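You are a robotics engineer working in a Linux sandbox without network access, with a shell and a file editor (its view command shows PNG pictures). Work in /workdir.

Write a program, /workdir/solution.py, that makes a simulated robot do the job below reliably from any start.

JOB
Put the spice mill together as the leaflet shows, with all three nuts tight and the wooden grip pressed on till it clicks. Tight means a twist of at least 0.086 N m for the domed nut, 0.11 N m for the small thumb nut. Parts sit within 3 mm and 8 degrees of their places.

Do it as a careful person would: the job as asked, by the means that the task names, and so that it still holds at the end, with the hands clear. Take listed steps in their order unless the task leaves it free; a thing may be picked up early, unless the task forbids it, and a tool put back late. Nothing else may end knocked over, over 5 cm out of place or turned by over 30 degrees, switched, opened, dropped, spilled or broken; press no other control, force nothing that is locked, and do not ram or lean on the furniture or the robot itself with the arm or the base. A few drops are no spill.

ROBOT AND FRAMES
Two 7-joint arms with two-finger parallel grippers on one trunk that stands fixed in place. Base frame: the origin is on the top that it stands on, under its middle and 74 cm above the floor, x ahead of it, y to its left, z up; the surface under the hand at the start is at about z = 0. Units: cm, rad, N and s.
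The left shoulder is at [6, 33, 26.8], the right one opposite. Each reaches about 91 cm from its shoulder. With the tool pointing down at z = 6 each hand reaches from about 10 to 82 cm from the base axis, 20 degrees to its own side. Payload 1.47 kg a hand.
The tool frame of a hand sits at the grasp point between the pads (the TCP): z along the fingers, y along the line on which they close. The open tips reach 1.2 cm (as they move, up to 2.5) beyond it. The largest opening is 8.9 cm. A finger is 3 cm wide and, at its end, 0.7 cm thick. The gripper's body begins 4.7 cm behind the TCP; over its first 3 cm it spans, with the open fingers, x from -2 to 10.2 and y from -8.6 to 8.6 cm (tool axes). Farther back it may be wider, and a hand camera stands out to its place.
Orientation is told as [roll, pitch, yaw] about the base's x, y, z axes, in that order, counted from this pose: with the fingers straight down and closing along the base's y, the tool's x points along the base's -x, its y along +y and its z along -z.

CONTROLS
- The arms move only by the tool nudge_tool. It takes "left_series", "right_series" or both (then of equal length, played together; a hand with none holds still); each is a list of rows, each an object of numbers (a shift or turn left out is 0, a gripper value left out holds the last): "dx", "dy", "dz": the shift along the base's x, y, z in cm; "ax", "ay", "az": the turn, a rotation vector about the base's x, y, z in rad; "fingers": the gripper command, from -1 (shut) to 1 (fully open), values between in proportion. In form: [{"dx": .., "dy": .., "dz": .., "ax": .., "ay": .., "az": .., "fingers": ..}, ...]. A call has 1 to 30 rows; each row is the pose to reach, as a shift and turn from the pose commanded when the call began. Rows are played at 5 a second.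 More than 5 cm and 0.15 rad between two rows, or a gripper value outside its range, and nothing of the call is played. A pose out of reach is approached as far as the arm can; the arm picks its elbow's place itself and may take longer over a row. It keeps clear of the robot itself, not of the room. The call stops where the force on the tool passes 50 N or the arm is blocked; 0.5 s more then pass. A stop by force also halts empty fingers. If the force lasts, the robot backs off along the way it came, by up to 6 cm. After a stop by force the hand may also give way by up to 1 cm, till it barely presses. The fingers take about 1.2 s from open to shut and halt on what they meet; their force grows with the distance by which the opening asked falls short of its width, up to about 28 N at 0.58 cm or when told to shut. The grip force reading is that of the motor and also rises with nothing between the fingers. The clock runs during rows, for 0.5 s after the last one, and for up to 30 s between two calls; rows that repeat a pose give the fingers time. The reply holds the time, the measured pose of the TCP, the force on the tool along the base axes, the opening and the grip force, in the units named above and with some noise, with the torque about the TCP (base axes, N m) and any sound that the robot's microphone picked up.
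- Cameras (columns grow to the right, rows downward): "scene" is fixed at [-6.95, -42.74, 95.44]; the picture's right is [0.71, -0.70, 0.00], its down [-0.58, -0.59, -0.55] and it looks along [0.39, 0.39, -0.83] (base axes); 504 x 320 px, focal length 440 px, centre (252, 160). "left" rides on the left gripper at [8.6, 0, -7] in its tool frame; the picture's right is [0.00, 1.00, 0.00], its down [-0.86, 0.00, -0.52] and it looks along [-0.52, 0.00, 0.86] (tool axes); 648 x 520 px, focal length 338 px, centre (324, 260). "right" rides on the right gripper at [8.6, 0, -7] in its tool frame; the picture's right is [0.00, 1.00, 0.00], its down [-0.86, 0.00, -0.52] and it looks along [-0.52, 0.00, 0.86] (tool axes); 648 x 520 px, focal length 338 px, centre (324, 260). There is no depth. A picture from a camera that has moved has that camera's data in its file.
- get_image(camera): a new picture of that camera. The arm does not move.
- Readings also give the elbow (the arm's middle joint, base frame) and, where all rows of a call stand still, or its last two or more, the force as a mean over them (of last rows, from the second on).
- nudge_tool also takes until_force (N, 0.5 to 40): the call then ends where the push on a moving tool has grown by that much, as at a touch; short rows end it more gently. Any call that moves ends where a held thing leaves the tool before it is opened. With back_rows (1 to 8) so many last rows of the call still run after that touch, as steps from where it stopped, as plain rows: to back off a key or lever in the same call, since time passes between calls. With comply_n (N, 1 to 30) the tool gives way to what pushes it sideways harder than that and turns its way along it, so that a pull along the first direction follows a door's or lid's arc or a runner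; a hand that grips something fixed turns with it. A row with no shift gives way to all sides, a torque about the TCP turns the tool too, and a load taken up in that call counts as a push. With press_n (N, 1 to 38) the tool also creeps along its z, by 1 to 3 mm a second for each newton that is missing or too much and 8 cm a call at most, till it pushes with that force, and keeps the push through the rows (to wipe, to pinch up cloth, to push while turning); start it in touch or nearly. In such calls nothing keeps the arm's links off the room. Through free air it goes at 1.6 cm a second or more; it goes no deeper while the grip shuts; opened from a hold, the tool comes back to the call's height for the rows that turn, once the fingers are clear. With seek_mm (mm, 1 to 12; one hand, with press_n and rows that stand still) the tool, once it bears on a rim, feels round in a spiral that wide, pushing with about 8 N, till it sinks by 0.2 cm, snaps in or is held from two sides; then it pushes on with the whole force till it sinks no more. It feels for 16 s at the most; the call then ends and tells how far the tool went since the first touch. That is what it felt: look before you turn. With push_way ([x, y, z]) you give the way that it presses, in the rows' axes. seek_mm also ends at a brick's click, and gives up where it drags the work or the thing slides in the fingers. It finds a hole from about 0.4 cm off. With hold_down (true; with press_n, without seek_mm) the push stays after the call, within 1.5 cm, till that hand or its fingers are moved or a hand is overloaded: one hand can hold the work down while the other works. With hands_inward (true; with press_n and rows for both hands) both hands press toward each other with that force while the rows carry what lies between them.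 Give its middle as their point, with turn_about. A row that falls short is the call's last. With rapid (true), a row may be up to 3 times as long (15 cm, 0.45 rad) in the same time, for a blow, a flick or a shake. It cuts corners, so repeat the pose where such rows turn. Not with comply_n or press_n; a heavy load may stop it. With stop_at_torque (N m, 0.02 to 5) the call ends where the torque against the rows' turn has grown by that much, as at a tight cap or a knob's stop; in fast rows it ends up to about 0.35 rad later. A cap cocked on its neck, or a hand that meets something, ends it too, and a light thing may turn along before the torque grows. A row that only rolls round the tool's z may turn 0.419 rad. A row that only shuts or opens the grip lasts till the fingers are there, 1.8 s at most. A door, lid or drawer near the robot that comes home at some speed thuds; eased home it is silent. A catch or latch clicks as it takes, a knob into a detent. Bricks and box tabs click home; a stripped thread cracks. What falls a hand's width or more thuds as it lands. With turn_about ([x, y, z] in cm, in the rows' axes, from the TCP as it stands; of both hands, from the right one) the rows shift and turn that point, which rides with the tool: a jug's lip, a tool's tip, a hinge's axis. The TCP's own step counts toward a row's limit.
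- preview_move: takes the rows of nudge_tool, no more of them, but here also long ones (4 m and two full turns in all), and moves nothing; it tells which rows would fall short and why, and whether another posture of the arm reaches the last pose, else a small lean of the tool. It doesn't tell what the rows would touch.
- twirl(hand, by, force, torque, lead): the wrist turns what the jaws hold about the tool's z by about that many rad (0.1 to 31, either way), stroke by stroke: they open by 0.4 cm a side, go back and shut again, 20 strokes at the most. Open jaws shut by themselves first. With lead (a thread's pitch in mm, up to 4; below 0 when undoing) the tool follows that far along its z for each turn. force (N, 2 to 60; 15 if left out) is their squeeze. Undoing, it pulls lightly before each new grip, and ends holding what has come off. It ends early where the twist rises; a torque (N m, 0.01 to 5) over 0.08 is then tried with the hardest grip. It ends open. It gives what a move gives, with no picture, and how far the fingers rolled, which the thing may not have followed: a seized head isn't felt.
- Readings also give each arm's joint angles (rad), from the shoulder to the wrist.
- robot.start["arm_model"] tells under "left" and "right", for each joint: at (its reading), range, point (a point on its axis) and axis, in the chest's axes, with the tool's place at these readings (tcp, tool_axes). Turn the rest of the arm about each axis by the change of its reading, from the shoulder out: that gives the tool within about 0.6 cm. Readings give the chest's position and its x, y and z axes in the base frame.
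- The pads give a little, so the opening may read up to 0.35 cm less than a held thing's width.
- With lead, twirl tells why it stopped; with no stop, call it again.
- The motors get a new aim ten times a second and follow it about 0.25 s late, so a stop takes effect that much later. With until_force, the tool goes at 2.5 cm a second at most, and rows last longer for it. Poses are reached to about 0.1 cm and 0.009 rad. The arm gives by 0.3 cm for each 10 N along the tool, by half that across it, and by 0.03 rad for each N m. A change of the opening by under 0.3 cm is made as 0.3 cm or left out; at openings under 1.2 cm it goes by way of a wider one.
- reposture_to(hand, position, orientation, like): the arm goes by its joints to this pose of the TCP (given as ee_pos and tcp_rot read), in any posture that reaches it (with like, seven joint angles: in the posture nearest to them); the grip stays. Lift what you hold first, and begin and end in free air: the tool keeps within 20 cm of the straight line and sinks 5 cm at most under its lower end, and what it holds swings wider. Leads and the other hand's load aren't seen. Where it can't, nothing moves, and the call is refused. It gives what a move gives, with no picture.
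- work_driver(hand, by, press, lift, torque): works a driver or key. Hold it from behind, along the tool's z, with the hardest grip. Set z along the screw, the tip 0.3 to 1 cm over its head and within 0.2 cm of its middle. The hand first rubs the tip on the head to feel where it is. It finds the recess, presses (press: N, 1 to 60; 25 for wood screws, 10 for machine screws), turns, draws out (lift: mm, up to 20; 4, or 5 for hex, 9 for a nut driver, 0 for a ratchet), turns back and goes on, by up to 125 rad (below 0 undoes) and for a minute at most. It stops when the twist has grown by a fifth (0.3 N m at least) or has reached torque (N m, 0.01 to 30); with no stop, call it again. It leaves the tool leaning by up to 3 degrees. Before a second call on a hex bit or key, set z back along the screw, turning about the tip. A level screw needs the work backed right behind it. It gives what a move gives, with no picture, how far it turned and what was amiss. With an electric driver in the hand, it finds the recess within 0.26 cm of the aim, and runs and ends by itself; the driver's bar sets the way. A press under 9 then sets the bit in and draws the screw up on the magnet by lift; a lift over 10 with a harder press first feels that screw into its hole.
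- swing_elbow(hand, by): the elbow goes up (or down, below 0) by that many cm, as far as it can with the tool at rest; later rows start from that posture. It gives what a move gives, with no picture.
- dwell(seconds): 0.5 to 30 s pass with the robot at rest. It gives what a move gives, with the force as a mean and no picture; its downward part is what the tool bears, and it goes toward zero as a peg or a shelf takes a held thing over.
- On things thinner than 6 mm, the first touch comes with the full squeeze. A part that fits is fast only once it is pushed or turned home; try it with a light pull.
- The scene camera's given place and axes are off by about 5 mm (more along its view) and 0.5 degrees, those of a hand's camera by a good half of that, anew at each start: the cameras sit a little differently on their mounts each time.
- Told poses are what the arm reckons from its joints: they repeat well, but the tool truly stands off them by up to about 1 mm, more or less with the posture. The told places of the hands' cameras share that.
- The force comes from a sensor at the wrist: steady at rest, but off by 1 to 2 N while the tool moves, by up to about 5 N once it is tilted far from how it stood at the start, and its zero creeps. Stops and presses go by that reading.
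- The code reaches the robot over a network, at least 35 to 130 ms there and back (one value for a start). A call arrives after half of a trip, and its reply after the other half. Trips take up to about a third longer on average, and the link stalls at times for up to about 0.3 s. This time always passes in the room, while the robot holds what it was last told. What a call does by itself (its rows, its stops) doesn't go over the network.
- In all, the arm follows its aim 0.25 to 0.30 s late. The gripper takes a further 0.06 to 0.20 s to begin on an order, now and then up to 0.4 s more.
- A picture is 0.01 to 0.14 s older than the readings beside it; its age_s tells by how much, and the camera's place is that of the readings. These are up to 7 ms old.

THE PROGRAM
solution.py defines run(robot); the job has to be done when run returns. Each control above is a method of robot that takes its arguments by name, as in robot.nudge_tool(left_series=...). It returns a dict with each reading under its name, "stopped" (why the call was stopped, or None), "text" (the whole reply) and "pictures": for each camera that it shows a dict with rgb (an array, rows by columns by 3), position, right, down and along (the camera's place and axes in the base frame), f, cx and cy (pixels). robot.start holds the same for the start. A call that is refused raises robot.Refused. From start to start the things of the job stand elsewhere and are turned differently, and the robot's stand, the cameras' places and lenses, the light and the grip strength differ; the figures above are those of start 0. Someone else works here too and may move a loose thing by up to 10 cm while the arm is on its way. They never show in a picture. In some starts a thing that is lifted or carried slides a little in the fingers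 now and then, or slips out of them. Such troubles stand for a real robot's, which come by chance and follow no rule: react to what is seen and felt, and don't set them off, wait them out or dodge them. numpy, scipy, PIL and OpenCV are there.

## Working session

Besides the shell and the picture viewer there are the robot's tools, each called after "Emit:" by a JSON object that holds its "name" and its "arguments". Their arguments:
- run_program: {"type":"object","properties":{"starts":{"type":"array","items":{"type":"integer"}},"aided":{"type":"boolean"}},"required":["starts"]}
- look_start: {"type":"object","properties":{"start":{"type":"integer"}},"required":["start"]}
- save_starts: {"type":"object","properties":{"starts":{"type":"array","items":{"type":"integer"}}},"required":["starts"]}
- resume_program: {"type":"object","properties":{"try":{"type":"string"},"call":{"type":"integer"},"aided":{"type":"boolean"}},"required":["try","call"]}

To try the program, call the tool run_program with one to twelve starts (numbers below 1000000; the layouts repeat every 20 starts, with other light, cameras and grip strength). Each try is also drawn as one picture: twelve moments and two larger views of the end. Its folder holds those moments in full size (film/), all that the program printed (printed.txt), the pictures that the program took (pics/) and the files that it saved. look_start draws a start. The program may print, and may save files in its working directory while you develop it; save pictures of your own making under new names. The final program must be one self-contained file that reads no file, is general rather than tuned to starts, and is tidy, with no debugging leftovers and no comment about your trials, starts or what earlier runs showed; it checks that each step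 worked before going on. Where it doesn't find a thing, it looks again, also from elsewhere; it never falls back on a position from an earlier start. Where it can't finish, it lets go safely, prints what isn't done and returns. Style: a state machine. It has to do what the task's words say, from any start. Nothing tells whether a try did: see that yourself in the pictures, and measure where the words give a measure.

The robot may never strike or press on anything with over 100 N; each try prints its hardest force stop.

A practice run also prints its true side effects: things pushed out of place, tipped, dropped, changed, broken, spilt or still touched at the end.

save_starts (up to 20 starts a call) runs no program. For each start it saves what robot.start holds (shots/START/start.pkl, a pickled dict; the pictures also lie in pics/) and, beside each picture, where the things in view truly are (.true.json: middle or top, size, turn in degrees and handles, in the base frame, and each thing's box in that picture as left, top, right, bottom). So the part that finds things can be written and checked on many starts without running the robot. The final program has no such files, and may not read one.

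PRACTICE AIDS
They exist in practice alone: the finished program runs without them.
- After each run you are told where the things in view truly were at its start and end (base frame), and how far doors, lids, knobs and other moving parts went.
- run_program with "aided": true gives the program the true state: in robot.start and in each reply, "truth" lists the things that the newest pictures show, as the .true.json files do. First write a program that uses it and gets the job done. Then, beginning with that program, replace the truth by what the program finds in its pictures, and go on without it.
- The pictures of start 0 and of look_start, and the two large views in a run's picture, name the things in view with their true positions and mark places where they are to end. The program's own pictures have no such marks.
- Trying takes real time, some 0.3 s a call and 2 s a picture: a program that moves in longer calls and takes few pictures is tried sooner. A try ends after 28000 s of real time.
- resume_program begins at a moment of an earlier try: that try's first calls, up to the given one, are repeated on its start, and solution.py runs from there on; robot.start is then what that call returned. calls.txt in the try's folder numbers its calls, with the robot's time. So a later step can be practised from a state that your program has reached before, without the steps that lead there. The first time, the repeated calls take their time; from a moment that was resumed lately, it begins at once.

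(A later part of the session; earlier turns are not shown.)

```bash
cd /workdir && cat src/90_job.py
```

```text
# ---------------------------------------------------------------- the job

class State(Enum):
    SURVEY = auto()
    SQUARE_BOX = auto()
    NEXT_PART = auto()
    FIND = auto()
    SEARCH = auto()
    CHOOSE = auto()
    GRASP = auto()
    SET_DOWN = auto()
    CARRY = auto()
    GAUGE = auto()
    LINE_UP = auto()
    SLIDE_IN = auto()
    PUSH_HOME = auto()
    INSERT = auto()
    START_THREAD = auto()
    SCREW = auto()
    PRESS_ON = auto()
    RELEASE = auto()
    CHECK = auto()
    RECOVER = auto()
    FINISH = auto()


# How often a state may be entered for one part.
LIMITS = {State.SURVEY: 3, State.SQUARE_BOX: 6, State.FIND: 24, State.SEARCH: 10, State.CARRY: 14, State.LINE_UP: 24,
          State.PUSH_HOME: 6, State.SCREW: 6, State.PRESS_ON: 4, State.RECOVER: 20}

# The left hand's places, yaws and leans for an overview of the table; the right hand's are their mirror images.
OVERVIEW = [((34, 3, 26), 0.1, 0.15), ((42, 37, 26), 1.3, 0.45), ((23, 56, 28), 1.9, 0.55),
            ((20, 16, 29), 1.5, 0.2), ((25, 24, 28), 3.1, 0.3), ((31, 17, 26), 4.5, 0.6)]


class Job:
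    def __init__(self, robot):
        self.bench = Bench()
        self.rig, self.things = Rig(robot, self.bench), self.bench.things
        self.left, self.right = self.rig.hands
        self.step, self.plan, self.stage, self.views = None, None, 0, []
        self.visits, self.failed, self.last_place, self.searches = Counter(), [], None, 0
        self.threaded, self.felt_in, self.doubts, self.resume = False, False, 0, State.SURVEY

    @property
    def hand(self):
        return self.plan.hand

    @property
    def part(self):
        return self.things[self.step.name]

    def run(self, state=State.SURVEY):
        while state is not State.FINISH:
            self.visits[state] += 1
            if self.visits[state] > LIMITS.get(state, np.inf) or self.rig.calls > MOST_CALLS:
                break
            try:
                state = getattr(self, state.name.lower())()
            except Trouble as trouble:
                print(f"{state.name}: {trouble}")
                state = State.RECOVER
        self.finish()

    # ------------------------------------------------------------ looking

    def look(self, marks, shape, count, spans, slants, views=()):
        """Adds pictures of some points from new sides, taken by the nearer hand if it can."""
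        views, target = list(views), marks.mean(0)
        near = min(self.rig.hands, key=lambda hand: abs(hand.home[0][1] - target[1]) + 22 * hand.parked)
        for _ in range(count):
            for hand in (near, near.other):
                hand.other.park()
                pose = hand.vantage(marks, shape, [view.eye for view in views], spans, slants)
                if pose:
                    views.append(hand.picture_from(*pose))
                    break
        if not views:
            raise Trouble("no place to look from")
        return views

    def overview(self, shift):
        views = []
        for hand in self.rig.hands:
            hand.other.park()
            own = []
            for (x, y, z), yaw, lean in OVERVIEW:
                p, R = np.array([x + shift, hand.sign * y, z + abs(shift)], float), tool_axes(hand.sign * yaw, lean)
                q = hand.reach(p, R, self.bench.ground(), hand.other.blocks())
                if q is not None:
                    own.append(hand.picture_from(p, R, q))
            hand.sight_in(own)
            views += own
        return views

    def survey(self):
        self.things.clear()
        views = self.overview(3 * (self.visits[State.SURVEY] - 1))
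        if not self.bench.find_fixtures(views):
            return State.SURVEY
        self.bench.find_parts(Relief(views, *TABLE, 0.25))
        self.bench.measure_all(views)
        for view in views:
            (self.left if view.side == "left" else self.right).mount = view.mount
        self.resume = State.SQUARE_BOX
        return State.SQUARE_BOX

    def find(self):
        self.resume, self.threaded = State.FIND, False
        if self.step.name not in self.things:
            return State.SEARCH
        self.last_place, self.views = self.part.middle, []
        for count in (2, 1):
            span = 19 + self.part.shape.radius
            self.views = self.look(self.part.dots(30), self.part.shape, count, (span, span + 5), (0.7, 0.5, 0.9), self.views)
            if not self.bench.locate(self.step.name, self.views):
                return State.SEARCH
            if tilt(self.part.R) < 0.03:
                break
        self.searches = 0
        return State.CHOOSE

    def search(self):
        """Looks around the place where the part was last seen; the next time all over the table, and then at all loose parts anew."""
        name, level = self.step.name, self.searches % 3
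        self.things.pop(name, None)
        self.resume, self.bench.leniency, self.searches = State.FIND, 1 + 0.5 * self.searches, self.searches + 1
        if self.last_place is not None and level == 0:
            middle = self.last_place * [1, 1, 0]
            marks = middle + [(x, y, 1.5) for x, y in product((-9, -3, 3, 9), repeat=2)]
            views = self.look(marks, None, 4, (34, 39), (0.3, 0.45))
            self.bench.find_parts(Relief(views, middle[:2] - 24, middle[:2] + 24, 0.2))
        else:
            views, across = [], 3 * (self.searches % 4 % 3)
            for board, corner in product(self.bench.boards, [(9, 8), (9, -8), (-11, -9), (-11, 9)]):
                marks = board.t + [(corner[0] + x, corner[1] + y, 1.5) for x, y in product((-4, 4), repeat=2)]
                views = self.look(marks, None, 1, (31 + across, 38), (0.3, 0.45), views)
            if level < 2:
                self.bench.find_parts(Relief(views, *TABLE, 0.25))
            if name not in self.things:
                self.bench.mistaken.clear()
                self.bench.find_parts_anew(Relief(views + self.overview(across - 3), *TABLE, 0.25))
        return State.CHECK if self.felt_in and name not in self.things else State.FIND

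    # ------------------------------------------------------------ taking a part

    def square_box(self):
        """The drawer goes in from the front, so a box that faces away is turned by its seat ring."""
        box = self.bench.box
        angle = np.clip(-heading(box.R), -1.7, 1.7)
        if abs(angle) < 0.35:
            return State.NEXT_PART
        p = box.t + UP * (BOX_TOP + 0.15 + tip_reach(6.4))
        hand, R, q = self.rig.handiest(p, circle(12), -1.15 * angle)
        hand.other.park()
        hand.travel(p + 6 * UP, R, q)
        hand.grip(7.8)
        if self.bench.follow_box([hand.picture()]) > 1:
            return State.SQUARE_BOX
        if hand.feel(p, 5, 0.3) > 0.3:
            raise Trouble("the fingers did not get round the seat ring")
        hand.grip(SHUT)
        shift = [0, np.clip(self.bench.middle[1] - box.t[1], -3, 3), 0]
        hand.move(hand.p + shift + 0.1 * UP, step=0.5)
        hand.move(hand.p, about_z(1.1 * angle) @ R)
        hand.grip(7.8)
        hand.move(hand.p + 8 * UP)
        self.bench.move_box(box.moved(shift, about_z(angle)))
        self.bench.follow_box(self.look(self.bench.box.dots(30), box.shape, 2, (32, 37), (0.5, 0.3)))
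        return State.SQUARE_BOX

    def next_part(self):
        remaining = [step for step in STEPS if step.name not in self.bench.fitted]
        if not remaining:
            return State.FINISH
        self.step, self.plan, self.felt_in, self.bench.leniency = remaining[0], None, False, 1.0
        self.visits, self.failed, self.last_place, self.searches = Counter(), [], None, 0
        return State.FIND

    def choose(self):
        plan = Planner(self.rig, self.step, self.failed).plan()
        if plan:
            self.plan = plan
            return State.GRASP
        print(f"No way to grasp the {self.step.name} as it was seen.")
        if self.visits[State.CHOOSE] % 2:
            return State.FIND
        self.bench.mistaken.append(self.part)
        self.searches = 1
        return State.SEARCH

    def grasp(self):
        plan, hand, name, width = self.plan, self.hand, self.step.name, self.plan.pinch.band.width
        p, R = plan.pinch.pose(plan.spin, self.part)
        seen_twice = any(distance(place, self.part.middle) < 0.4 for place, *_ in self.failed)
        self.failed.append((self.part.middle, R, hand))
        above = way_out(R) * (self.part.skin[:, 2].max() - (p + tip_reach(width) * R[:, 2])[2] + 3.5)
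        hand.other.park()
        hand.travel(p + above, R, plan.q)
        hand.grip(plan.opening)
        if not self.bench.confirm(name, hand.picture(), self.views) and not seen_twice:
            return State.FIND
        p, R = plan.pinch.pose(plan.spin, self.part)
        hand.move(p + above, R, 1.0)
        if hand.feel(p, 4, 0.25) > 0.25:
            raise Trouble(f"the fingers met something beside the {name}")
        hand.grip(SHUT)
        if not -plan.pinch.band.play < hand.width - width < 0.3:
            raise Trouble(f"the fingers did not close on the {name}")
        plan.origin, centred = Goal(0, self.part, plan.q), hand.p + hand.R[:, 1] * ((p - hand.p) @ hand.R[:, 1])
        hand.load, self.felt_in = Load(name, width, *[self.part.within(R, centred)] * 2), False
        if hand.feel(hand.p + 3.5 * UP, 12, 0.35) > 0.5:
            hand.feel(p, 2, 0.2)
            hand.let_go(plan.opening)
            raise Trouble(f"the {name} did not come up")
        return State.CARRY if plan.to_seat else State.SET_DOWN

    def set_down(self):
        hand, goal = self.hand, self.plan.goal
        p, R = hand.pose_for(goal.thing)
        self.resume = State.FIND
        hand.other.park()
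        hand.travel(p + 5 * UP, R, goal.q)
        if not 0.05 < hand.feel(p + UP * (goal.drop - 1.2), 2.5, 0.2) < 2.3 + 0.4 * self.plan.troubles:
            self.failed.append((goal.thing.middle, R, hand))
            raise Trouble(f"the {self.step.name} cannot be put down there")
        hand.let_go(min(hand.width + 1.2, WIDEST))
        hand.move(hand.p + 5 * UP)
        self.things[self.step.name] = goal.thing
        return State.FIND

    # ------------------------------------------------------------ putting it in

    def target(self, height=0.0, aside=(0, 0, 0)):
        """Where the part is wanted, at some height over its seat."""
        step, base = self.step, self.things[self.step.base]
        thing = Thing(SHAPES[KIND[step.name]], self.plan.goal.thing.R, np.add(step.seat, aside)).placed(base.R, base.t).moved(height * UP)
        if step.base == "box" and thing.t[2] > 12:
            spindle = self.things["spindle"]
            thing.t[:2] = spindle.at([0, 0, min(thing.middle[2], SPINDLE_TOP) - spindle.t[2]])[:2]
            if step.name == "crank":
                thing.R = about_z(wrap(heading(spindle.R) - heading(thing.R), QUARTER)) @ thing.R
        return thing

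    def staged(self):
        return self.target(self.step.stages[self.stage], DRAWER_OUT * (self.step.name == "drawer"))

    def bring_helper(self, marks, poses=()):
        """Takes the other hand to a new side from which it sees these points, clear of the working arm in the given poses."""
        hand, helper = self.hand, self.hand.other
        postures = [q for q in (hand.chain.inverse(p, R, hand.q, 0) for p, R in poses) if q is not None]
        p, R = poses[0] if poses else (hand.p, hand.R)
        helper.grip(SHUT)
        for _ in range(3):
            eyes = [p + R @ CAMERA_AT, *self.plan.eyes[-2:] * bool(poses)]
            pose = helper.vantage(marks, self.part.shape, eyes, (23, 27, 32), (1.05, 0.85, 1.25), postures)
            if not pose:
                return
            with suppress(Shortfall):
                helper.travel(*pose)
                self.plan.eyes += (helper.p + helper.R @ CAMERA_AT,)
                return

    def both_views(self):
        return [hand.picture() for hand in self.rig.hands if not hand.parked]

    def carry(self):
        hand, step, self.stage, self.resume = self.hand, self.step, 0, State.FIND
        hand.other.park()
        staged = self.staged()
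        p, R = hand.pose_for(staged)
        top = max(self.things[name].skin[:, 2].max() for name in ("box", *self.bench.fitted))
        hand.travel(p + UP * max(3, top + 2 - staged.t[2]), R, self.plan.goal.q)
        hand.tare()
        seat, _ = hand.pose_for(self.target(0, DRAWER_LET_GO * (step.name == "drawer")))
        carried, self.things[step.name] = self.part, staged
        lower = staged.dots(60)
        lower = lower[lower[:, 2] < staged.t[2] + 2.5]
        marks = np.r_[lower, np.linspace(staged.t - 0.7 * UP, staged.t - 2 * UP, len(lower))] if step.name != "drawer" else lower
        self.bring_helper(marks, [(p, R), (seat, R), (seat + 5.5 * UP, R)])
        self.things[step.name] = carried
        views = self.both_views()
        if self.bench.follow_box(views) > 1.5:
            return State.CARRY
        self.measure(views)
        return State.GAUGE if step.name == "spindle" else State.LINE_UP

    def gauge(self):
        """Touches the box's top with the spindle's foot, to learn whether it has slid in the fingers."""
        hand = self.hand
        p, R = hand.pose_for(self.target(BOX_TOP - SPINDLE_FOOT, (-1.1, 1.1, 0)))
        hand.move(np.array([*p[:2], hand.p[2]]), R, 1.0)
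        sag = hand.feel(p - 1.4 * UP, 2.5, 0.12) - 1.4
        if sag < -1.3:
            raise Trouble("the spindle did not touch the box")
        if abs(sag) > 0.2:
            hand.load.thing = hand.load.anchor = self.part.moved(-sag * UP).within(hand.R, hand.p)
        hand.move(hand.p + 2 * UP)
        return State.LINE_UP

    def measure(self, views):
        """Measures the held part together with the mill, so that the cameras' errors cancel.

        The part counts as sitting the way it was grasped, unless the pictures clearly show that it has slid or pivoted."""
        hand, load, kind = self.hand, self.hand.load, KIND[self.step.name]
        grasped = load.anchor.placed(hand.R, hand.p)
        firm, loose = (grip_tie(hand.R[:, 1], grasped.R[:, 2], kind in ("hopper", "ring", "spindle"), free) for free in (False, True))

        def fit(starts, tie):
            return max((refine(start, views, (3, 3, 2, 1.5), tie) for start in starts),
                       key=lambda thing: support(thing, views)[0] - 0.1 * distance(thing.middle, grasped.middle))

        def pivoted(thing):
            return fit([thing.moved(R=turn(angle * hand.R[:, 1])) for angle in (0, *both(0.15), *both(0.3))], loose)

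        slides = product((-0.6, -0.3, 0, 0.3, 0.6), [0], (-0.4, 0, 0.3, 0.6, 0.9))
        still, slid = fit([grasped], firm), fit([self.part, *(grasped.moved(hand.R @ slide) for slide in slides)], firm)
        for_slide = 0.1 if sum(support(slid, [view])[0] > 0 for view in views) > 1 else 0.2
        for_pivot = 0.15 if self.step.sweep else 0.05
        options = [(still, firm, 0), (slid, firm, for_slide), (pivoted(still), loose, for_pivot), (pivoted(slid), loose, for_slide + for_pivot)]
< truncated lines 321-324 >
... support(part, views)[0] > support(still, views)[0] + 0.22:
            load.anchor = load.thing
        if self.step.name == "crank":
            self.things["spindle"] = keyed("spindle", self.things["spindle"], views)
        hand.read()

    def line_up(self):
        hand = self.hand
        p, R = hand.pose_for(self.staged())
        hand.move(np.array([*p[:2], hand.p[2]]), R, 1.0)
        if hand.feel(p, 3, 0.4) > 0.3:
            raise Trouble(f"the {self.step.name} touched too early")
        for _ in range(3):
            views = self.both_views()
            if self.plan.misses:
                self.bench.follow_box(views)
            self.measure(views)
            staged = self.staged()
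            miss = distance(self.part.t, staged.t) + 3 * angle_between(self.part.R, staged.R)
            hand.move(*hand.pose_for(staged), 1.0)
            if miss < 0.25:
                break
        return State.SLIDE_IN if self.step.name == "drawer" else State.INSERT

    def slide_in(self):
        """Sets the drawer against the box over its opening, and wipes it down from side to side until it goes in."""
        hand, out, (way, side, _) = self.hand, self.hand.p, self.bench.box.R.T

        def still_to(place):
            return (hand.pose_for(self.target(0, place))[0] - hand.p) @ way

        entered, top = hand.pose_for(self.target(0, DRAWER_ENTERED))[0], 0.4 + 0.45 * (self.plan.misses % 2)
        hand.move(np.array([*out[:2], entered[2] + top]))
        hand.feel(entered + top * UP, 3, 0.15)
        for level in np.arange(top - 0.2, -0.45, -0.2):
            before = still_to(DRAWER_ENTERED)
            if before < 0.5 or hand.force[2] > 2.5:
                break
            hand.press([(entered - before * way + level * UP + 0.3 * np.sin(a) * side, hand.R) for a in (*circle(8), 0)], 2, way)
            if still_to(DRAWER_ENTERED) < before - 0.1:
                hand.feel(hand.p + 1.2 * way, 3, 0.15)
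        for _ in range(9):
            leg = min(still_to(DRAWER_LET_GO), 1.3)
            if still_to(DRAWER_ENTERED) < 0.5 and leg > 0.3 and hand.feel(hand.p + leg * way + hand.give(way, 8), 5, 0.2) > 0.3:
                ease = np.clip(entered[2] + 0.1 - hand.p[2], -0.2, 0.2)  # it binds: the hand is too high or too low
                hand.play([(hand.p + s * ease * UP, hand.R) for s in (0.5, 1, 1)], until_force=4)
        self.bench.follow_box(self.both_views())
        if still_to(DRAWER_LET_GO) > 1.8:
            hand.feel(hand.p + max(entered[2] - hand.p[2], 0.1) * UP, 4)
            hand.feel(hand.p - way * ((hand.p - out) @ way), 10, 0.3)
            return self.missed()
        self.resume = State.PUSH_HOME
        hand.let_go(hand.width + 1.2)
        hand.move(hand.p + 4 * UP)
        return State.PUSH_HOME

    def push_home(self):
        """Pushes the drawer in by its knob; where the fingers come to a stop tells whether it is home."""
        hand, seat = self.hand, self.target()
        knob = np.array([-7.0, 0, 1.0 + tip_reach(0)])
        before = self.part.at(knob - [0.9, 0, 0])
        hand.move(np.array([*before[:2], hand.p[2]]), seat.R @ tool_axes(self.plan.spin))
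        hand.grip(SHUT)
        hand.feel(before, 3, 0.3)
        hand.feel(seat.at(knob + [0.7, 0, 0]), 2 + 2 * self.visits[State.PUSH_HOME], 0.15)
        stop = hand.p
        hand.move(hand.p - seat.R[:, 0])
        hand.move(hand.p + 11 * UP)
        self.bench.follow_box(self.both_views())
        seat = self.target()
        short = knob[0] - seat.own(stop)[0]
        self.things["drawer"] = seat.moved(-max(short, 0) * seat.R[:, 0])
        if short < -0.45:
            self.last_place = seat.at(DRAWER_OUT)
            return State.SEARCH
        return State.PUSH_HOME if short > 0.22 else self.done()

    def stir(self, radius, angle):
        """Moves the part about under a light push, so that it finds its hole."""
        hand, part = self.hand, self.part
        hand.press([hand.pose_for(Thing(part.shape, about_z(angle * np.sin(a)) @ part.R,
                                        part.t + radius * np.array([np.cos(2 * a), np.sin(2 * a), 0]) * (a > 0)))
                    for a in (*circle(14)[1:], 0)], 3)

    def insert(self):
        hand, step, self.resume, self.doubts, self.rig.heard = self.hand, self.step, State.CHECK, 0, ""
        last = self.stage + 1 == len(step.stages)
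        height = (self.plan.goal.drop or -0.15) if last else step.stages[self.stage + 1]
        p, start = hand.pose_for(self.target(height))[0], hand.p
        for k, radius in enumerate((0.1, 0.2, 0.3, 0.4, 0) if self.plan.misses % 2 else (0.07, 0.14, 0.22, 0.1, 0)):
            allowed = step.slack if k > (2 if step.sweep else 0) else 0.2 + step.proud
            if hand.p[2] - p[2] < 0.05 or hand.feel(p) + min(height, 0) < allowed:
                if not last:
                    self.stage += 1
                    return State.LINE_UP
                return State.START_THREAD if step.sweep else State.RELEASE
            if radius:
                self.stir(radius, step.wiggle * (k + 1) / 4)
                p[:2] = hand.p[:2]
        hand.move(np.array([*hand.p[:2], start[2]]), step=1.0)
        return self.missed()

    def missed(self):
        """The part is lined up anew; every second time it is brought anew."""
        self.plan.misses += 1
        if self.plan.misses % 2 == 0:
            raise Trouble(f"the {self.step.name} does not go in")
        return State.LINE_UP

    def release(self):
        hand = self.hand
        if self.step.name == "crank":
            hand.move(*hand.pose_for(Thing(self.part.shape, self.bench.box.R @ self.plan.goal.thing.R, self.part.t)))
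        if self.step.name == "hopper":  # its bearing then holds the spindle upright against the crank's weight
            hand.move(hand.p + 0.2 * self.bench.box.R[:, 1])
        hand.let_go(min(hand.width + 0.8, WIDEST))
        self.felt_in = True
        hand.feel(hand.p + 2.5 * UP, 5, 0.4)
        hand.grip(min(hand.width + 2, WIDEST))
        hand.move(hand.p + 3 * UP)
        return State.CHECK

    # ------------------------------------------------------------ nuts and grip

    def cage_crank(self):
        """The other hand's fingers stand on both sides of the crank, so that it cannot swing."""
        helper, crank, box = self.hand.other, self.things["crank"], self.bench.box

        def pose(way):
            R = tool_axes(way + np.pi, -1.0)
            return box.t + about_z(way) @ [8.3, 0, 15.3] - tip_reach(2.2) * R[:, 2], R

        p, R = pose(heading(crank.R))
        q = helper.reach(p - 11 * R[:, 2], R, self.bench.ground(), self.hand.blocks())
        if q is None:
            raise Trouble("no way to hold the crank")
        helper.travel(p - 11 * R[:, 2], R, q)
        helper.grip(6)
        if helper.feel(p, 4, 0.4) > 0.5:
            raise Trouble("the fingers did not get round the crank")
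        helper.grip(2.2)
        helper.move(*pose(heading(box.R) - QUARTER + 0.06), 0.5)

    def uncage_crank(self):
        helper = self.hand.other
        helper.grip(5)
        helper.move(helper.p - 11 * helper.R[:, 2])
        self.things["crank"] = Thing(SHAPES["crank"], self.bench.box.R @ about_z(-QUARTER), self.things["crank"].t)

    def start_thread(self):
        """Turns the nut under a light push, then tries with a light pull whether it has found its thread."""
        hand, step = self.hand, self.step
        hand.other.park()
        for _ in range(3):
            nut, angles = self.part, np.linspace(0, step.sweep / 3, 7)[1:]
            hand.press([hand.pose_for(Thing(nut.shape, about_z(-a) @ nut.R, nut.t + hand.give())) for a in angles], 4)
        nut, pulls = self.part, []
        for _ in range(6):
            hand.play([(hand.p + 0.15 * UP, hand.R)] * 3)
            pulls.append(-hand.force[2])
            if pulls[-1] > 2.6 or len(pulls) > 1 and min(pulls[-2:]) > 1.3:
                hand.load, self.threaded, self.things[step.name] = None, True, nut
                return State.SCREW
        hand.move(hand.p + 0.6 * UP)
        raise Trouble(f"the {step.name} did not find its thread")

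    def screw(self):
        hand, step, nut, opening = self.hand, self.step, self.part, self.plan.pinch.band.width + 0.7
        first = heading(self.bench.box.R @ self.plan.goal.thing.R) + self.plan.spin
        centre = self.plan.pinch.pose(0, Thing(nut.shape, np.eye(3), nut.t))[0]
        lowest = centre[2] - (nut.t[2] - step.seat[2])
        if distance(hand.p, centre) > 1:
            R = tool_axes(first - step.sweep / 2)
            hand.travel(centre + 5 * UP, R, self.plan.goal.q)
            hand.grip(opening + 0.8)
            hand.tare()
            if hand.feel(centre, 4, 0.25) > 0.3:
                raise Trouble(f"the fingers did not get round the {step.name}")
        hand.grip(opening)
        hand.move(centre)
        if step.name == "domed nut":
            self.cage_crank()
        margins, self.felt_in = iter((0.06, 0.05, 0.04, 0.03)), False
        for _ in range(34):
            if hand.stroke(first, step.sweep, opening, PITCH * (hand.p[2] > lowest)):
                self.felt_in = self.tighten(first - step.sweep, step.torque + next(margins, 0.025))
                if self.felt_in:
                    break
        hand.grip(opening + 0.2)
        hand.move(hand.p + 5 * UP)
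        if step.name == "domed nut":
            self.uncage_crank()
        self.things[step.name] = self.target()
        return State.CHECK

    def tighten(self, last, torque):
        """Turns on in small steps, as far as the stroke allows, until the wrist feels this twist."""
        hand = self.hand
        for k in range(8):
            if k > 1 and hand.torque[2] < 0.04 or wrap(heading(hand.R @ DOWN) - last) < -0.1:
                break
            hand.play([(hand.p, about_z(-a) @ hand.R) for a in (0.03, 0.06, 0.06, 0.06)])
            if hand.torque[2] > torque:
                return True
        return False

    def press_on(self):
        """Presses the grip down, at first with its dome between the fingertips, so that the crank cannot swing away."""
        gap = 1.0 if self.visits[State.PRESS_ON] == 1 else SHUT
        p = self.part.at([0, 0, 3.4]) + tip_reach(gap) * UP
        hand, R, q = self.rig.handiest(p, np.add(heading(self.things["crank"].R), ACROSS))
        self.plan.hand = hand
        hand.other.park()
        hand.travel(p + 4 * UP, R, q)
        hand.grip(gap)
        if hand.feel(p - 0.7 * UP, 3, 0.2) < 0.05:
            raise Trouble("the fingers did not meet the grip")
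        for force in (14, 22, 28, 34, 40):
            hand.feel(hand.p - (0.4 + 0.04 * force) * UP, force, 0.1)
            if hand.width > gap + 0.5:  # the dome has wedged the fingers apart
                hand.grip(4.5)
            if self.clicked or hand.width > 4 or hand.p[2] < p[2] - 1.3:
                break
        hand.move(hand.p + 5 * UP)
        return State.CHECK

    @property
    def clicked(self):
        return "snap" in self.rig.heard or "click" in self.rig.heard

    # ------------------------------------------------------------ checking and ending

    def check(self):
        step, kind = self.step, KIND[self.step.name]
        if not self.doubts and (self.hand.other.parked or step.sweep):
            self.bring_helper(self.target().dots(40))
        views = self.look(self.target().dots(30), SHAPES[kind], 2, (22, 27), (0.55, 0.75)) if self.doubts else self.both_views()
        self.views = views
        self.bench.follow_box(views)
        self.bench.measure_mill(views)
        seat = self.target()
        if step.name == "crank":
            seat.R = self.bench.box.R @ self.plan.goal.thing.R
        seated = self.bench.swung(seat, views) if step.name == "crank" else refine(seat, views, (3, 2, 1.5), STANDING)
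        tie = FREE if step.name == "crank" else STANDING
        raised = best_of([refine(seat.moved(s * UP), views, (3, 2, 1.5), tie) for s in (0.5, 0.9, 1.3, 1.8, 2.4, 3)], views)
        self.hand.other.park()
        most = 0.9 if step.name == "grip" else 0.45
        if raised.t[2] > seat.t[2] + most and support(raised, views)[0] > max(support(seated, views)[0] + 0.08, 0.45):
            self.things[step.name], self.resume = raised, State.CHECK if self.threaded else State.FIND
            return State.SCREW if self.threaded else State.CHOOSE
        if support(seated, views)[0] < 0.35 and not (self.felt_in and self.doubts > 1) or step.sweep and not self.threaded:
            self.last_place, self.doubts = seat.middle, self.doubts + 1
            return State.CHECK if self.doubts == 1 else State.SEARCH
        self.things[step.name] = seated if kind in ("spindle", "crank", "grip") else seat
        if step.sweep and not self.felt_in:
            return State.SCREW
        return State.PRESS_ON if step.name == "grip" and not self.clicked else self.done()

    def done(self):
        self.bench.fitted.append(self.step.name)
        return State.NEXT_PART

    def replan(self, to_seat):
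        """Looks for another way for the held part: to its seat, or else to the table, or else back to where it was taken."""
        plan, planner = self.plan, Planner(self.rig, self.step, self.failed)
        grasp = plan.hand, plan.pinch, plan.spin
        seat = to_seat and planner.seat_goal(*grasp)
        ways = (UPRIGHT, LYING, ANYHOW) if KIND[self.step.name] in ROUND else (UPRIGHT, ANYHOW)
        spots = (planner.table_goal(*grasp, tips) for tips in ways if plan.troubles < 5 and isinstance(plan.pinch, Pinch))
        plan.goal, plan.to_seat = seat or next(filter(None, spots), plan.origin), bool(seat)

    def recover(self):
        if self.plan and self.hand.load:
            self.plan.troubles += 1
            self.replan(self.plan.to_seat and self.plan.troubles < 2)
            return State.CARRY if self.plan.to_seat else State.SET_DOWN
        for hand in self.rig.hands:
            with suppress(Shortfall):
                if hand.p[2] < 28:
                    hand.grip(min(hand.width + 0.8, WIDEST))
                    hand.feel(hand.p + 5 * way_out(hand.R), 8, 0.5)
        if self.resume is State.CHECK:
            self.hand.other.park()
        return self.resume

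    def finish(self):
        if self.plan and self.hand.load:
            with suppress(Trouble):
                self.replan(False)
                self.set_down()
        for hand in self.rig.hands:
            if hand.load:
                with suppress(Trouble):
                    hand.feel(hand.p * [1, 1, 0], 3, 0.3)
            with suppress(Trouble):
                if hand.p[2] < 28:
                    hand.let_go(min(hand.width + 1.2, WIDEST))
                hand.park()
        undone = [step.name for step in STEPS if step.name not in self.bench.fitted]
        print(f"Not done: {', '.join(undone)}." if undone else "The spice mill is put together.")


def run(robot):
    Job(robot).run()
```

```bash
cd /workdir && cat src/80_plans.py
```

```text
# ---------------------------------------------------------------- the leaflet's steps, and how to hold the parts for them

@dataclass(frozen=True)
class Step:
    name: str
    seat: tuple  # the part's place on its base
    stages: tuple  # the heights over its seat at which it is lined up
    yaws: tuple = ()  # how it may be turned on its base; for a nut, how the hand may be turned
    wiggle: float = 0.0  # how far it is turned to and fro to find its seat
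    drop: float = 0.0  # how far it may slide into its seat after it is let go
    proud: float = 0.0  # how far it stands over its seat until it is screwed or pressed on
    slack: float = 0.5  # how far short it may stop and yet be in
    lean: float = 0.55  # how far the hand may lean
    sweep: float = 0.0  # the stroke with which a nut is screwed on
    torque: float = 0.0  # the least twist at which it is tight
    base: str = "box"


QUARTER = np.pi / 2
STEPS = [
    Step("drawer", (-2, 0, 1.2), (0,), yaws=(0,), lean=0.3),
    Step("spindle", (0, 0, SPINDLE_FOOT), (3.2,), yaws=tuple(circle(4)), slack=1.1, lean=0.8),
    Step("cone", (0, 0, BOX_TOP), (11.6,), drop=1.1, slack=1, lean=0.8),
    Step("ring", (0, 0, BOX_TOP), (11.6, 2.6), yaws=tuple(circle(2)), wiggle=0.2, slack=0.3, lean=0.8),
    Step("hopper", (0, 0, 8), (7.7, 2.1), yaws=tuple(circle(2)), wiggle=0.07, lean=0),
    Step("right thumb nut", (0, -STUD_Y, 8.5), (1.6,), yaws=(QUARTER, -QUARTER), proud=0.65, slack=1.3, lean=0, sweep=2.04, torque=0.11),
    Step("left thumb nut", (0, STUD_Y, 8.5), (1.6,), yaws=(-QUARTER, QUARTER), proud=0.65, slack=1.3, lean=0, sweep=2.04, torque=0.11),
    Step("cover", (0, 0, 12.4), (6.4,), slack=1),
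    Step("collar", (0, 0, 15), (3.8,), drop=0.3, lean=0.8),
    Step("crank", (0, 0, CRANK_FOOT), (2.8,), yaws=(-QUARTER,), wiggle=0.2, drop=0.2, lean=0.8),
    Step("washer", (0, 0, 17), (1.8,), drop=0.6, slack=0.3),
    Step("domed nut", (0, 0, 17.3), (1.5,), yaws=(1.3, 1.3 + QUARTER), proud=0.7, slack=1.35, lean=0, sweep=2.04, torque=0.086),
    Step("grip", (PIN_X, 0, 0.55), (2.5,), proud=0.2, slack=1, lean=1.1, base="crank"),
]
# Where the drawer is, from its seat: before the box, just inside, and when it is let go.
DRAWER_OUT, DRAWER_ENTERED, DRAWER_LET_GO = np.array([(-10.5, 0, 0.5), (-8.3, 0, 0.05), (-3.7, 0, 0.1)])
EASY = 1.6  # a plan that costs less than this is good enough

# How a part may be tipped when it is put down.
UPRIGHT, LYING, UPSIDE_DOWN = (0,), (QUARTER, -QUARTER), (np.pi,)
ANYHOW = UPRIGHT + LYING + UPSIDE_DOWN


@dataclass(frozen=True)
class Band:
    """A strip at which a part can be pinched, from so many sides."""
    width: float
    bottom: float
    top: float
    sides: tuple = tuple(circle(24))
    x: float = 0.0
    cost: float = 0.0
    play: float = 0.45  # how much narrower the hold may turn out


ACROSS = (0, np.pi)
BANDS = {
    "drawer": [Band(5.6, 0.5, 2.3, ACROSS, -2.4), Band(5.6, 0.5, 2.3, ACROSS, 1), Band(5.6, 0.5, 2.3, ACROSS, 3.8, 0.5)],
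    "spindle": [Band(1.2, 7.8, 9.8), Band(1.2, 5.5, 7.5, cost=0.5)],
    "cone": [Band(3.1, 0, 0.8)],
    "ring": [Band(4.8, 0.8, 2)],
    "hopper": [Band(7.8, 4.25, 5)],
    "thumb nut": [Band(2.16, 1.1, 2), Band(1.3, 0, 0.95, cost=0.3)],
    "cover": [Band(2.36, 1.55, 2.6)],
    "collar": [Band(2.6, 0, 1)],
    "crank": [Band(2.2, 0, 1, ACROSS), Band(2.2, 0.55, 1, (QUARTER, -QUARTER), cost=0.8)]
             + [Band(1.6, 0, 0.52, ACROSS, x, 1.5) for x in (3, 4.7, 6.4)] + [Band(0.5, 1, 2.4, tuple(circle(8)), PIN_X, 3)],
    "washer": [Band(2.25, -0.2, 0.3)],
    "domed nut": [Band(2.56, 0, 1.05)],
    "grip": [Band(2.56, 1.18, 2.6)],
}


@dataclass(frozen=True)
class Pinch:
    """The band's middle lies `aside` from the pads' middle and `depth` behind the tips."""
    band: Band
    lean: float
    aside: float
    depth: float
    cost: float

    def pose(self, spin, thing):
        R = thing.R @ tool_axes(spin, self.lean)
        middle = thing.at([self.band.x, 0, (self.band.bottom + self.band.top) / 2])
        return middle - R @ [self.aside, 0, tip_reach(self.band.width) - self.depth], R


@dataclass(frozen=True)
class Snatch:
    """A hold on a part just as it lies."""
    band: Band
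    offset: np.ndarray
    R: np.ndarray

    def pose(self, _, thing):
        return thing.middle + self.offset, self.R


@lru_cache(None)
def pinches(band, lean):
    """The places on the pads for a band at this lean, the surest first."""
    length, found = band.top - band.bottom, []
    line = np.outer(np.linspace(-0.5, 0.5, 21) * length, tool_axes(0, lean)[2])
    for aside, depth in product((0, *both(0.4), *both(0.7), *both(1)), (-0.25, -0.15, -0.05, 0.05, 0.15, 0.25, 0.4, 0.6, 0.9, 1.3)):
        bite = length * np.mean((np.abs(aside + line[:, 0]) < 1.4) & (depth - line[:, 2] > 0.15 * abs(np.sin(lean))))
        if bite >= min(0.27, 0.7 * length):
            cost = band.cost + 1.3 * max(1 - bite / min(length, 0.9), 0) + 0.25 * abs(aside) + 0.1 * abs(depth - 0.6)
            found.append(Pinch(band, lean, aside, depth, cost))
    return sorted(found, key=lambda pinch: pinch.cost)


@lru_cache(None)
def suits(kind, pinch, spin):
    """Whether the gripper touches the part at the band alone."""
    part, width = Thing(SHAPES[kind], np.eye(3), np.zeros(3)), pinch.band.width
    p, R = pinch.pose(spin, part)
    P = part.dots(1500)
    return (Blocks(finger_blocks(width + 0.12), R, p).distance(P).min() > 0
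            and Blocks(finger_blocks(width + 1), R, p).distance(P).min() > 0.12
            and Blocks(palm_blocks(width), R, p).distance(P).min() > 0.5)


def way_out(R):
    """The most upward direction in which open fingers can leave a part."""
    return unit(UP - R[2, 1] * R[:, 1])


@dataclass
class Goal:
    cost: float
    thing: Thing  # a seat is given in its base's frame
    q: np.ndarray
    drop: float = 0.0


@dataclass
class Plan:
    cost: float
    hand: Hand
    pinch: Pinch
    spin: float
    opening: float
    q: np.ndarray
    goal: Goal
    to_seat: bool
    origin: Goal = None  # where the part was taken
    troubles: int = 0
    misses: int = 0
    eyes: tuple = ()  # from where the other hand has watched


class Planner:
    """Chooses the hand and the grasp that take a part to its seat, or else to a place from where it can be taken there."""

    def __init__(self, rig, step, failed):
        self.rig, self.bench, self.step, self.kind, self.failed = rig, rig.bench, step, KIND[step.name], failed
        self.ground, self.shape = self.bench.ground(step.name), SHAPES[self.kind]
        self.postures, self.goals, self.prospects = {}, {}, {}
        self.spots = {hand: self.free_spots(hand) for hand in rig.hands}

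    def plan(self):
        part = self.bench.things[self.step.name]
        direct, usual = self.search(part), LYING if self.kind == "grip" else UPRIGHT
        if direct:
            plans = [direct, direct.cost > 2.5 and self.search(part, usual)]
            return min(filter(None, plans), key=lambda plan: plan.cost + 0.6 * (not plan.to_seat))
        ways = (usual, LYING, UPSIDE_DOWN, ANYHOW) if self.kind in ROUND or tilt(part.R) > 1 else (usual,)
        return next(filter(None, (self.search(part, tips) for tips in ways)), None) or self.snatch(part)

    def snatch(self, part):
        """A plan that takes a part which offers no proper hold between the fingers anyhow, and moves it to a free place."""
        plans = []
        for hand, yaw, lean in product(self.rig.hands, circle(24), np.arange(-3, 4) * 0.35):
            R = tool_axes(yaw, lean)
            width = round(np.ptp(part.skin @ R[:, 1]), 1)
            p = part.middle - (tip_reach(width) - 0.6) * R[:, 2]
            lift = self.lift_needed(p, R, width) + 0.1
            hold, p = Snatch(Band(width, 0, 0, play=1.2), p + lift * UP - part.middle, R), p + lift * UP
            q = self.posture(hand, p, R) if width < 8 and lift < 1.2 and self.room(p, R, width) else None
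            for rank, spot in enumerate(self.spots[hand] * (q is not None)):
                thing = resting(self.shape, part.R, 0).moved(spot)
                end = hold.pose(0, thing)[0]
                if self.lift_needed(end, R, width) < 0.1 and self.posture(hand, end, R) is not None:
                    retried = sum(angle_between(R, old) < 0.35 for _, old, _ in self.failed)
                    goal, cost = Goal(0, thing, self.posture(hand, end, R)), hand.strain(p, q) + lift + width + 0.2 * rank + retried
                    plans.append(Plan(cost, hand, hold, 0, width + 0.7, q, goal, False))
                    break
        return min(plans, key=lambda plan: plan.cost, default=None)

    def prospect(self, thing):
        """What it would cost to take the part on from this place on the table."""
        key = *np.round(thing.middle), *np.round(thing.R[:, 2] if self.kind in ROUND else thing.R.ravel(), 1)
        if key not in self.prospects:
            if tilt(thing.R) > 2:
                plan = self.search(thing, LYING, np.inf)
            else:
                plan = self.search(thing, (), EASY) or tilt(thing.R) > 1 and self.search(thing, UPRIGHT, 2 * EASY)
            self.prospects[key] = plan.cost / (2 - plan.to_seat) if plan else np.inf
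        return self.prospects[key]

    def posture(self, hand, p, R, sweep=0.0):
        key = hand.side, sweep, *np.round(p / 4), *np.round(R, 2).ravel()
        if key not in self.postures:
            q = hand.reach(p, R, self.ground, hand.other.blocks(hand.other.home_q), sweep)
            can_lift = q is not None and hand.chain.inverse(np.array([*p[:2], max(p[2], 35)]), R, q) is not None
            self.postures[key] = q if can_lift else None
        return self.postures[key]

    def room(self, p, R, width):
        """How much room the fingers have to their sides at a grasp, or 0."""
        fingers = np.r_[finger_dots(width), finger_dots(min(width + 0.7, WIDEST))] @ R.T + p
        if fingers[:, 2].min() < 0.05 or self.ground.gap(fingers, 0.2) < 0.05 or self.ground.gap(palm_dots(width + 1) @ R.T + p, 0.9) < 0.6:
            return 0
        fingers = np.vstack([fingers + way_out(R) * rise for rise in (0, 1.5, 3.5)])
        return max((room for room in (0.2, 0.5, 0.9) if self.ground.gap(fingers, room) >= 0.05), default=0)

    def search(self, part, tips=(), enough=0.0):
        """The best plan that takes the part to its seat, or with tips to the table, where it is put down in one of these ways."""
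        if self.step.sweep and not tips and tilt(part.R) > 0.01:
            return None
        turns, best = [], None
        for band in BANDS[self.kind]:
            for spin, lean in product(band.sides, np.arange(-16, 17) * np.pi / 16):
                R = part.R @ tool_axes(spin, lean)
                wanted = any(np.cos(tip + lean) > 0.45 for tip in tips) if tips else abs(lean) <= self.step.lean
                if wanted and R[2, 2] < -0.45 and abs(R[2, 1]) < 0.7:
                    retried = sum(distance(p, part.middle) < 3 and angle_between(R, old) < 0.35 for p, old, _ in self.failed)
                    turns.append((1.5 * (1 + R[2, 2]) + 0.8 * abs(R[2, 1]) + 0.15 * abs(lean) + retried, band, spin, lean))
        for turn_cost, band, spin, lean in sorted(turns, key=lambda entry: entry[0]):
            hands = list(self.rig.hands)
            for pinch in pinches(band, lean):
                cost, bound = turn_cost + pinch.cost, best.cost - 0.4 * best.goal.cost if best else np.inf
                if not hands or cost > bound - 0.1 or best and best.cost < enough:
                    break
                if not suits(self.kind, pinch, 0 if self.kind in ROUND else spin):
                    continue
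                p, R = pinch.pose(spin, part)
                room = self.room(p, R, band.width)
                for hand in list(hands) if room else ():
                    q = self.posture(hand, p, R)
                    if q is None:
                        hands.remove(hand)
                        continue
                    total = cost + {0.2: 1.0, 0.5: 0.3, 0.9: 0}[room] + hand.strain(p, q) + 0.3 * sum(old is hand for *_, old in self.failed)
                    goal = total < bound and (self.table_goal(hand, pinch, spin, tips) if tips else self.seat_goal(hand, pinch, spin))
                    if goal and (not best or total + goal.cost < best.cost):
                        opening = min(band.width + 0.7 + 1.5 * (room - 0.2), WIDEST)
                        best = Plan(total + goal.cost, hand, pinch, spin, opening, q, goal, not tips)
                    if goal and room == 0.9 and goal.drop < 0.1:
                        hands.remove(hand)
        return best

    def lift_needed(self, p, R, width):
        """By how much the gripper, holding or opened, would cut into what stands there."""
        opened = min(width + 0.6, WIDEST)
        fingers = np.r_[finger_dots(width), finger_dots(opened)] @ R.T + p
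        return max(0.04 - self.ground.gap(fingers, 0.2), 0.2 - self.ground.gap(palm_dots(opened) @ R.T + p, 0.5), 0)

    def seat_goal(self, hand, pinch, spin):
        step, base = self.step, self.bench.things[self.step.base]
        if pinch.band.width < 1 or step.sweep and (pinch.aside or pinch.band.cost) or step.name == "domed nut" and hand.side != "left":
            return None
        seat = step.seat + DRAWER_LET_GO * (step.name == "drawer")
        to_stage = UP * step.stages[0] / 2 + base.R @ (DRAWER_OUT - DRAWER_LET_GO) * (step.name == "drawer")
        ways, options = step.yaws or circle(12), []
        for rank, way in enumerate(ways):
            thing = Thing(self.shape, about_z(way + step.sweep / 2 - spin * (self.kind in ROUND)), seat)
            key = hand.side, pinch, way, spin * (self.kind not in ROUND)
            if key not in self.goals:
                p, R = pinch.pose(spin, thing.placed(base.R, base.t))
                drop = 0 if step.sweep else self.lift_needed(p, R, pinch.band.width)
                q = self.posture(hand, p + to_stage, R, step.sweep) if drop <= step.drop else None
                self.goals[key] = drop, q
            drop, q = self.goals[key]
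            if q is not None:
                options.append(Goal(0.5 * drop + hand.chain.strain(q) + 1.5 * rank * bool(step.sweep), thing, q, drop))
        return min(options, key=lambda goal: goal.cost, default=None)

    def free_spots(self, hand):
        """Free places on the table or on a board, the most roomy and handy first."""
        P = np.stack(np.meshgrid(np.arange(17, 48), np.arange(-38, 39) + round(self.bench.middle[1]), [0.0]), -1).reshape(-1, 3)
        P = P[np.linalg.norm(P[:, :2] - hand.other.chain.points[0][:2], axis=1) > 29]
        least, most = round(min(self.shape.hi[:2]) + 1), round(self.shape.radius + 1)
        for board in self.bench.boards:
            P[(np.abs(board.own(P)[:, :2]) < board.shape.hi[:2] - least).all(1), 2] = BOARD_TOP
        cost = 0.05 * np.linalg.norm(P - [26, 4 * hand.sign, 0], axis=1) + 99 * (self.ground.height(P, least) > P[:, 2] + 0.1)
        for room, height in ((0, 0.1), (2, 0.1), (4, 1), (8, 5)):
            cost += self.ground.height(P, most + room) > P[:, 2] + height
        for place, *_ in self.failed:
            cost += 2 * (np.linalg.norm(P - place, axis=1) < 6)
        spots = []
        for _ in range(10):
            spots += [P[cost.argmin()]] * bool(cost.min() < 99)
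            cost[np.linalg.norm(P - P[cost.argmin()], axis=1) < 8] = 99
        return spots

    def rests_freely(self, thing, level):
        P = thing.dots(150)
        return self.ground.height(P, 0.9).max() < level + 0.1 and self.ground.height(P, 0.2).min() > level - 0.1

    def table_goal(self, hand, pinch, spin, tips):
        tried = []
        for (rank, spot), tip in product(enumerate(self.spots[hand]), tips):
            if np.cos(tip + pinch.lean) < 0.45:
                continue
            options, most = [], 0.05 if self.kind == "thumb nut" and tip == 0 else 0.7
            for way in circle(8):
                key = hand.side, pinch, rank, tip, way, spin * (self.kind not in ROUND)
                if key not in self.goals:
                    thing = resting(self.shape, about_z(way) @ about_y(tip) @ about_z(-spin), 0).moved(spot)
                    p, R = pinch.pose(spin, thing)
                    drop = self.lift_needed(p, R, pinch.band.width)
                    q = self.posture(hand, p, R) if drop <= most and self.rests_freely(thing, spot[2]) else None
                    self.goals[key] = None if q is None else (hand.strain(p, q) + 1.2 * drop, thing.t, q, drop)
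                if self.goals[key]:
                    cost, t, q, drop = self.goals[key]
                    thing = Thing(self.shape, about_z(way) @ about_y(tip) @ about_z(-spin), t)
                    options.append(Goal(cost + 0.2 * rank + 0.3 * abs(tip + pinch.lean), thing, q, drop))
            for goal in sorted(options, key=lambda goal: goal.cost):
                prospect = 0 if tips is ANYHOW else self.prospect(goal.thing)
                goal.cost += 0.6 * prospect
                if prospect < EASY:
                    return goal
                tried += [goal] * bool(prospect < np.inf)
        return min(tried, key=lambda goal: goal.cost, default=None)
```

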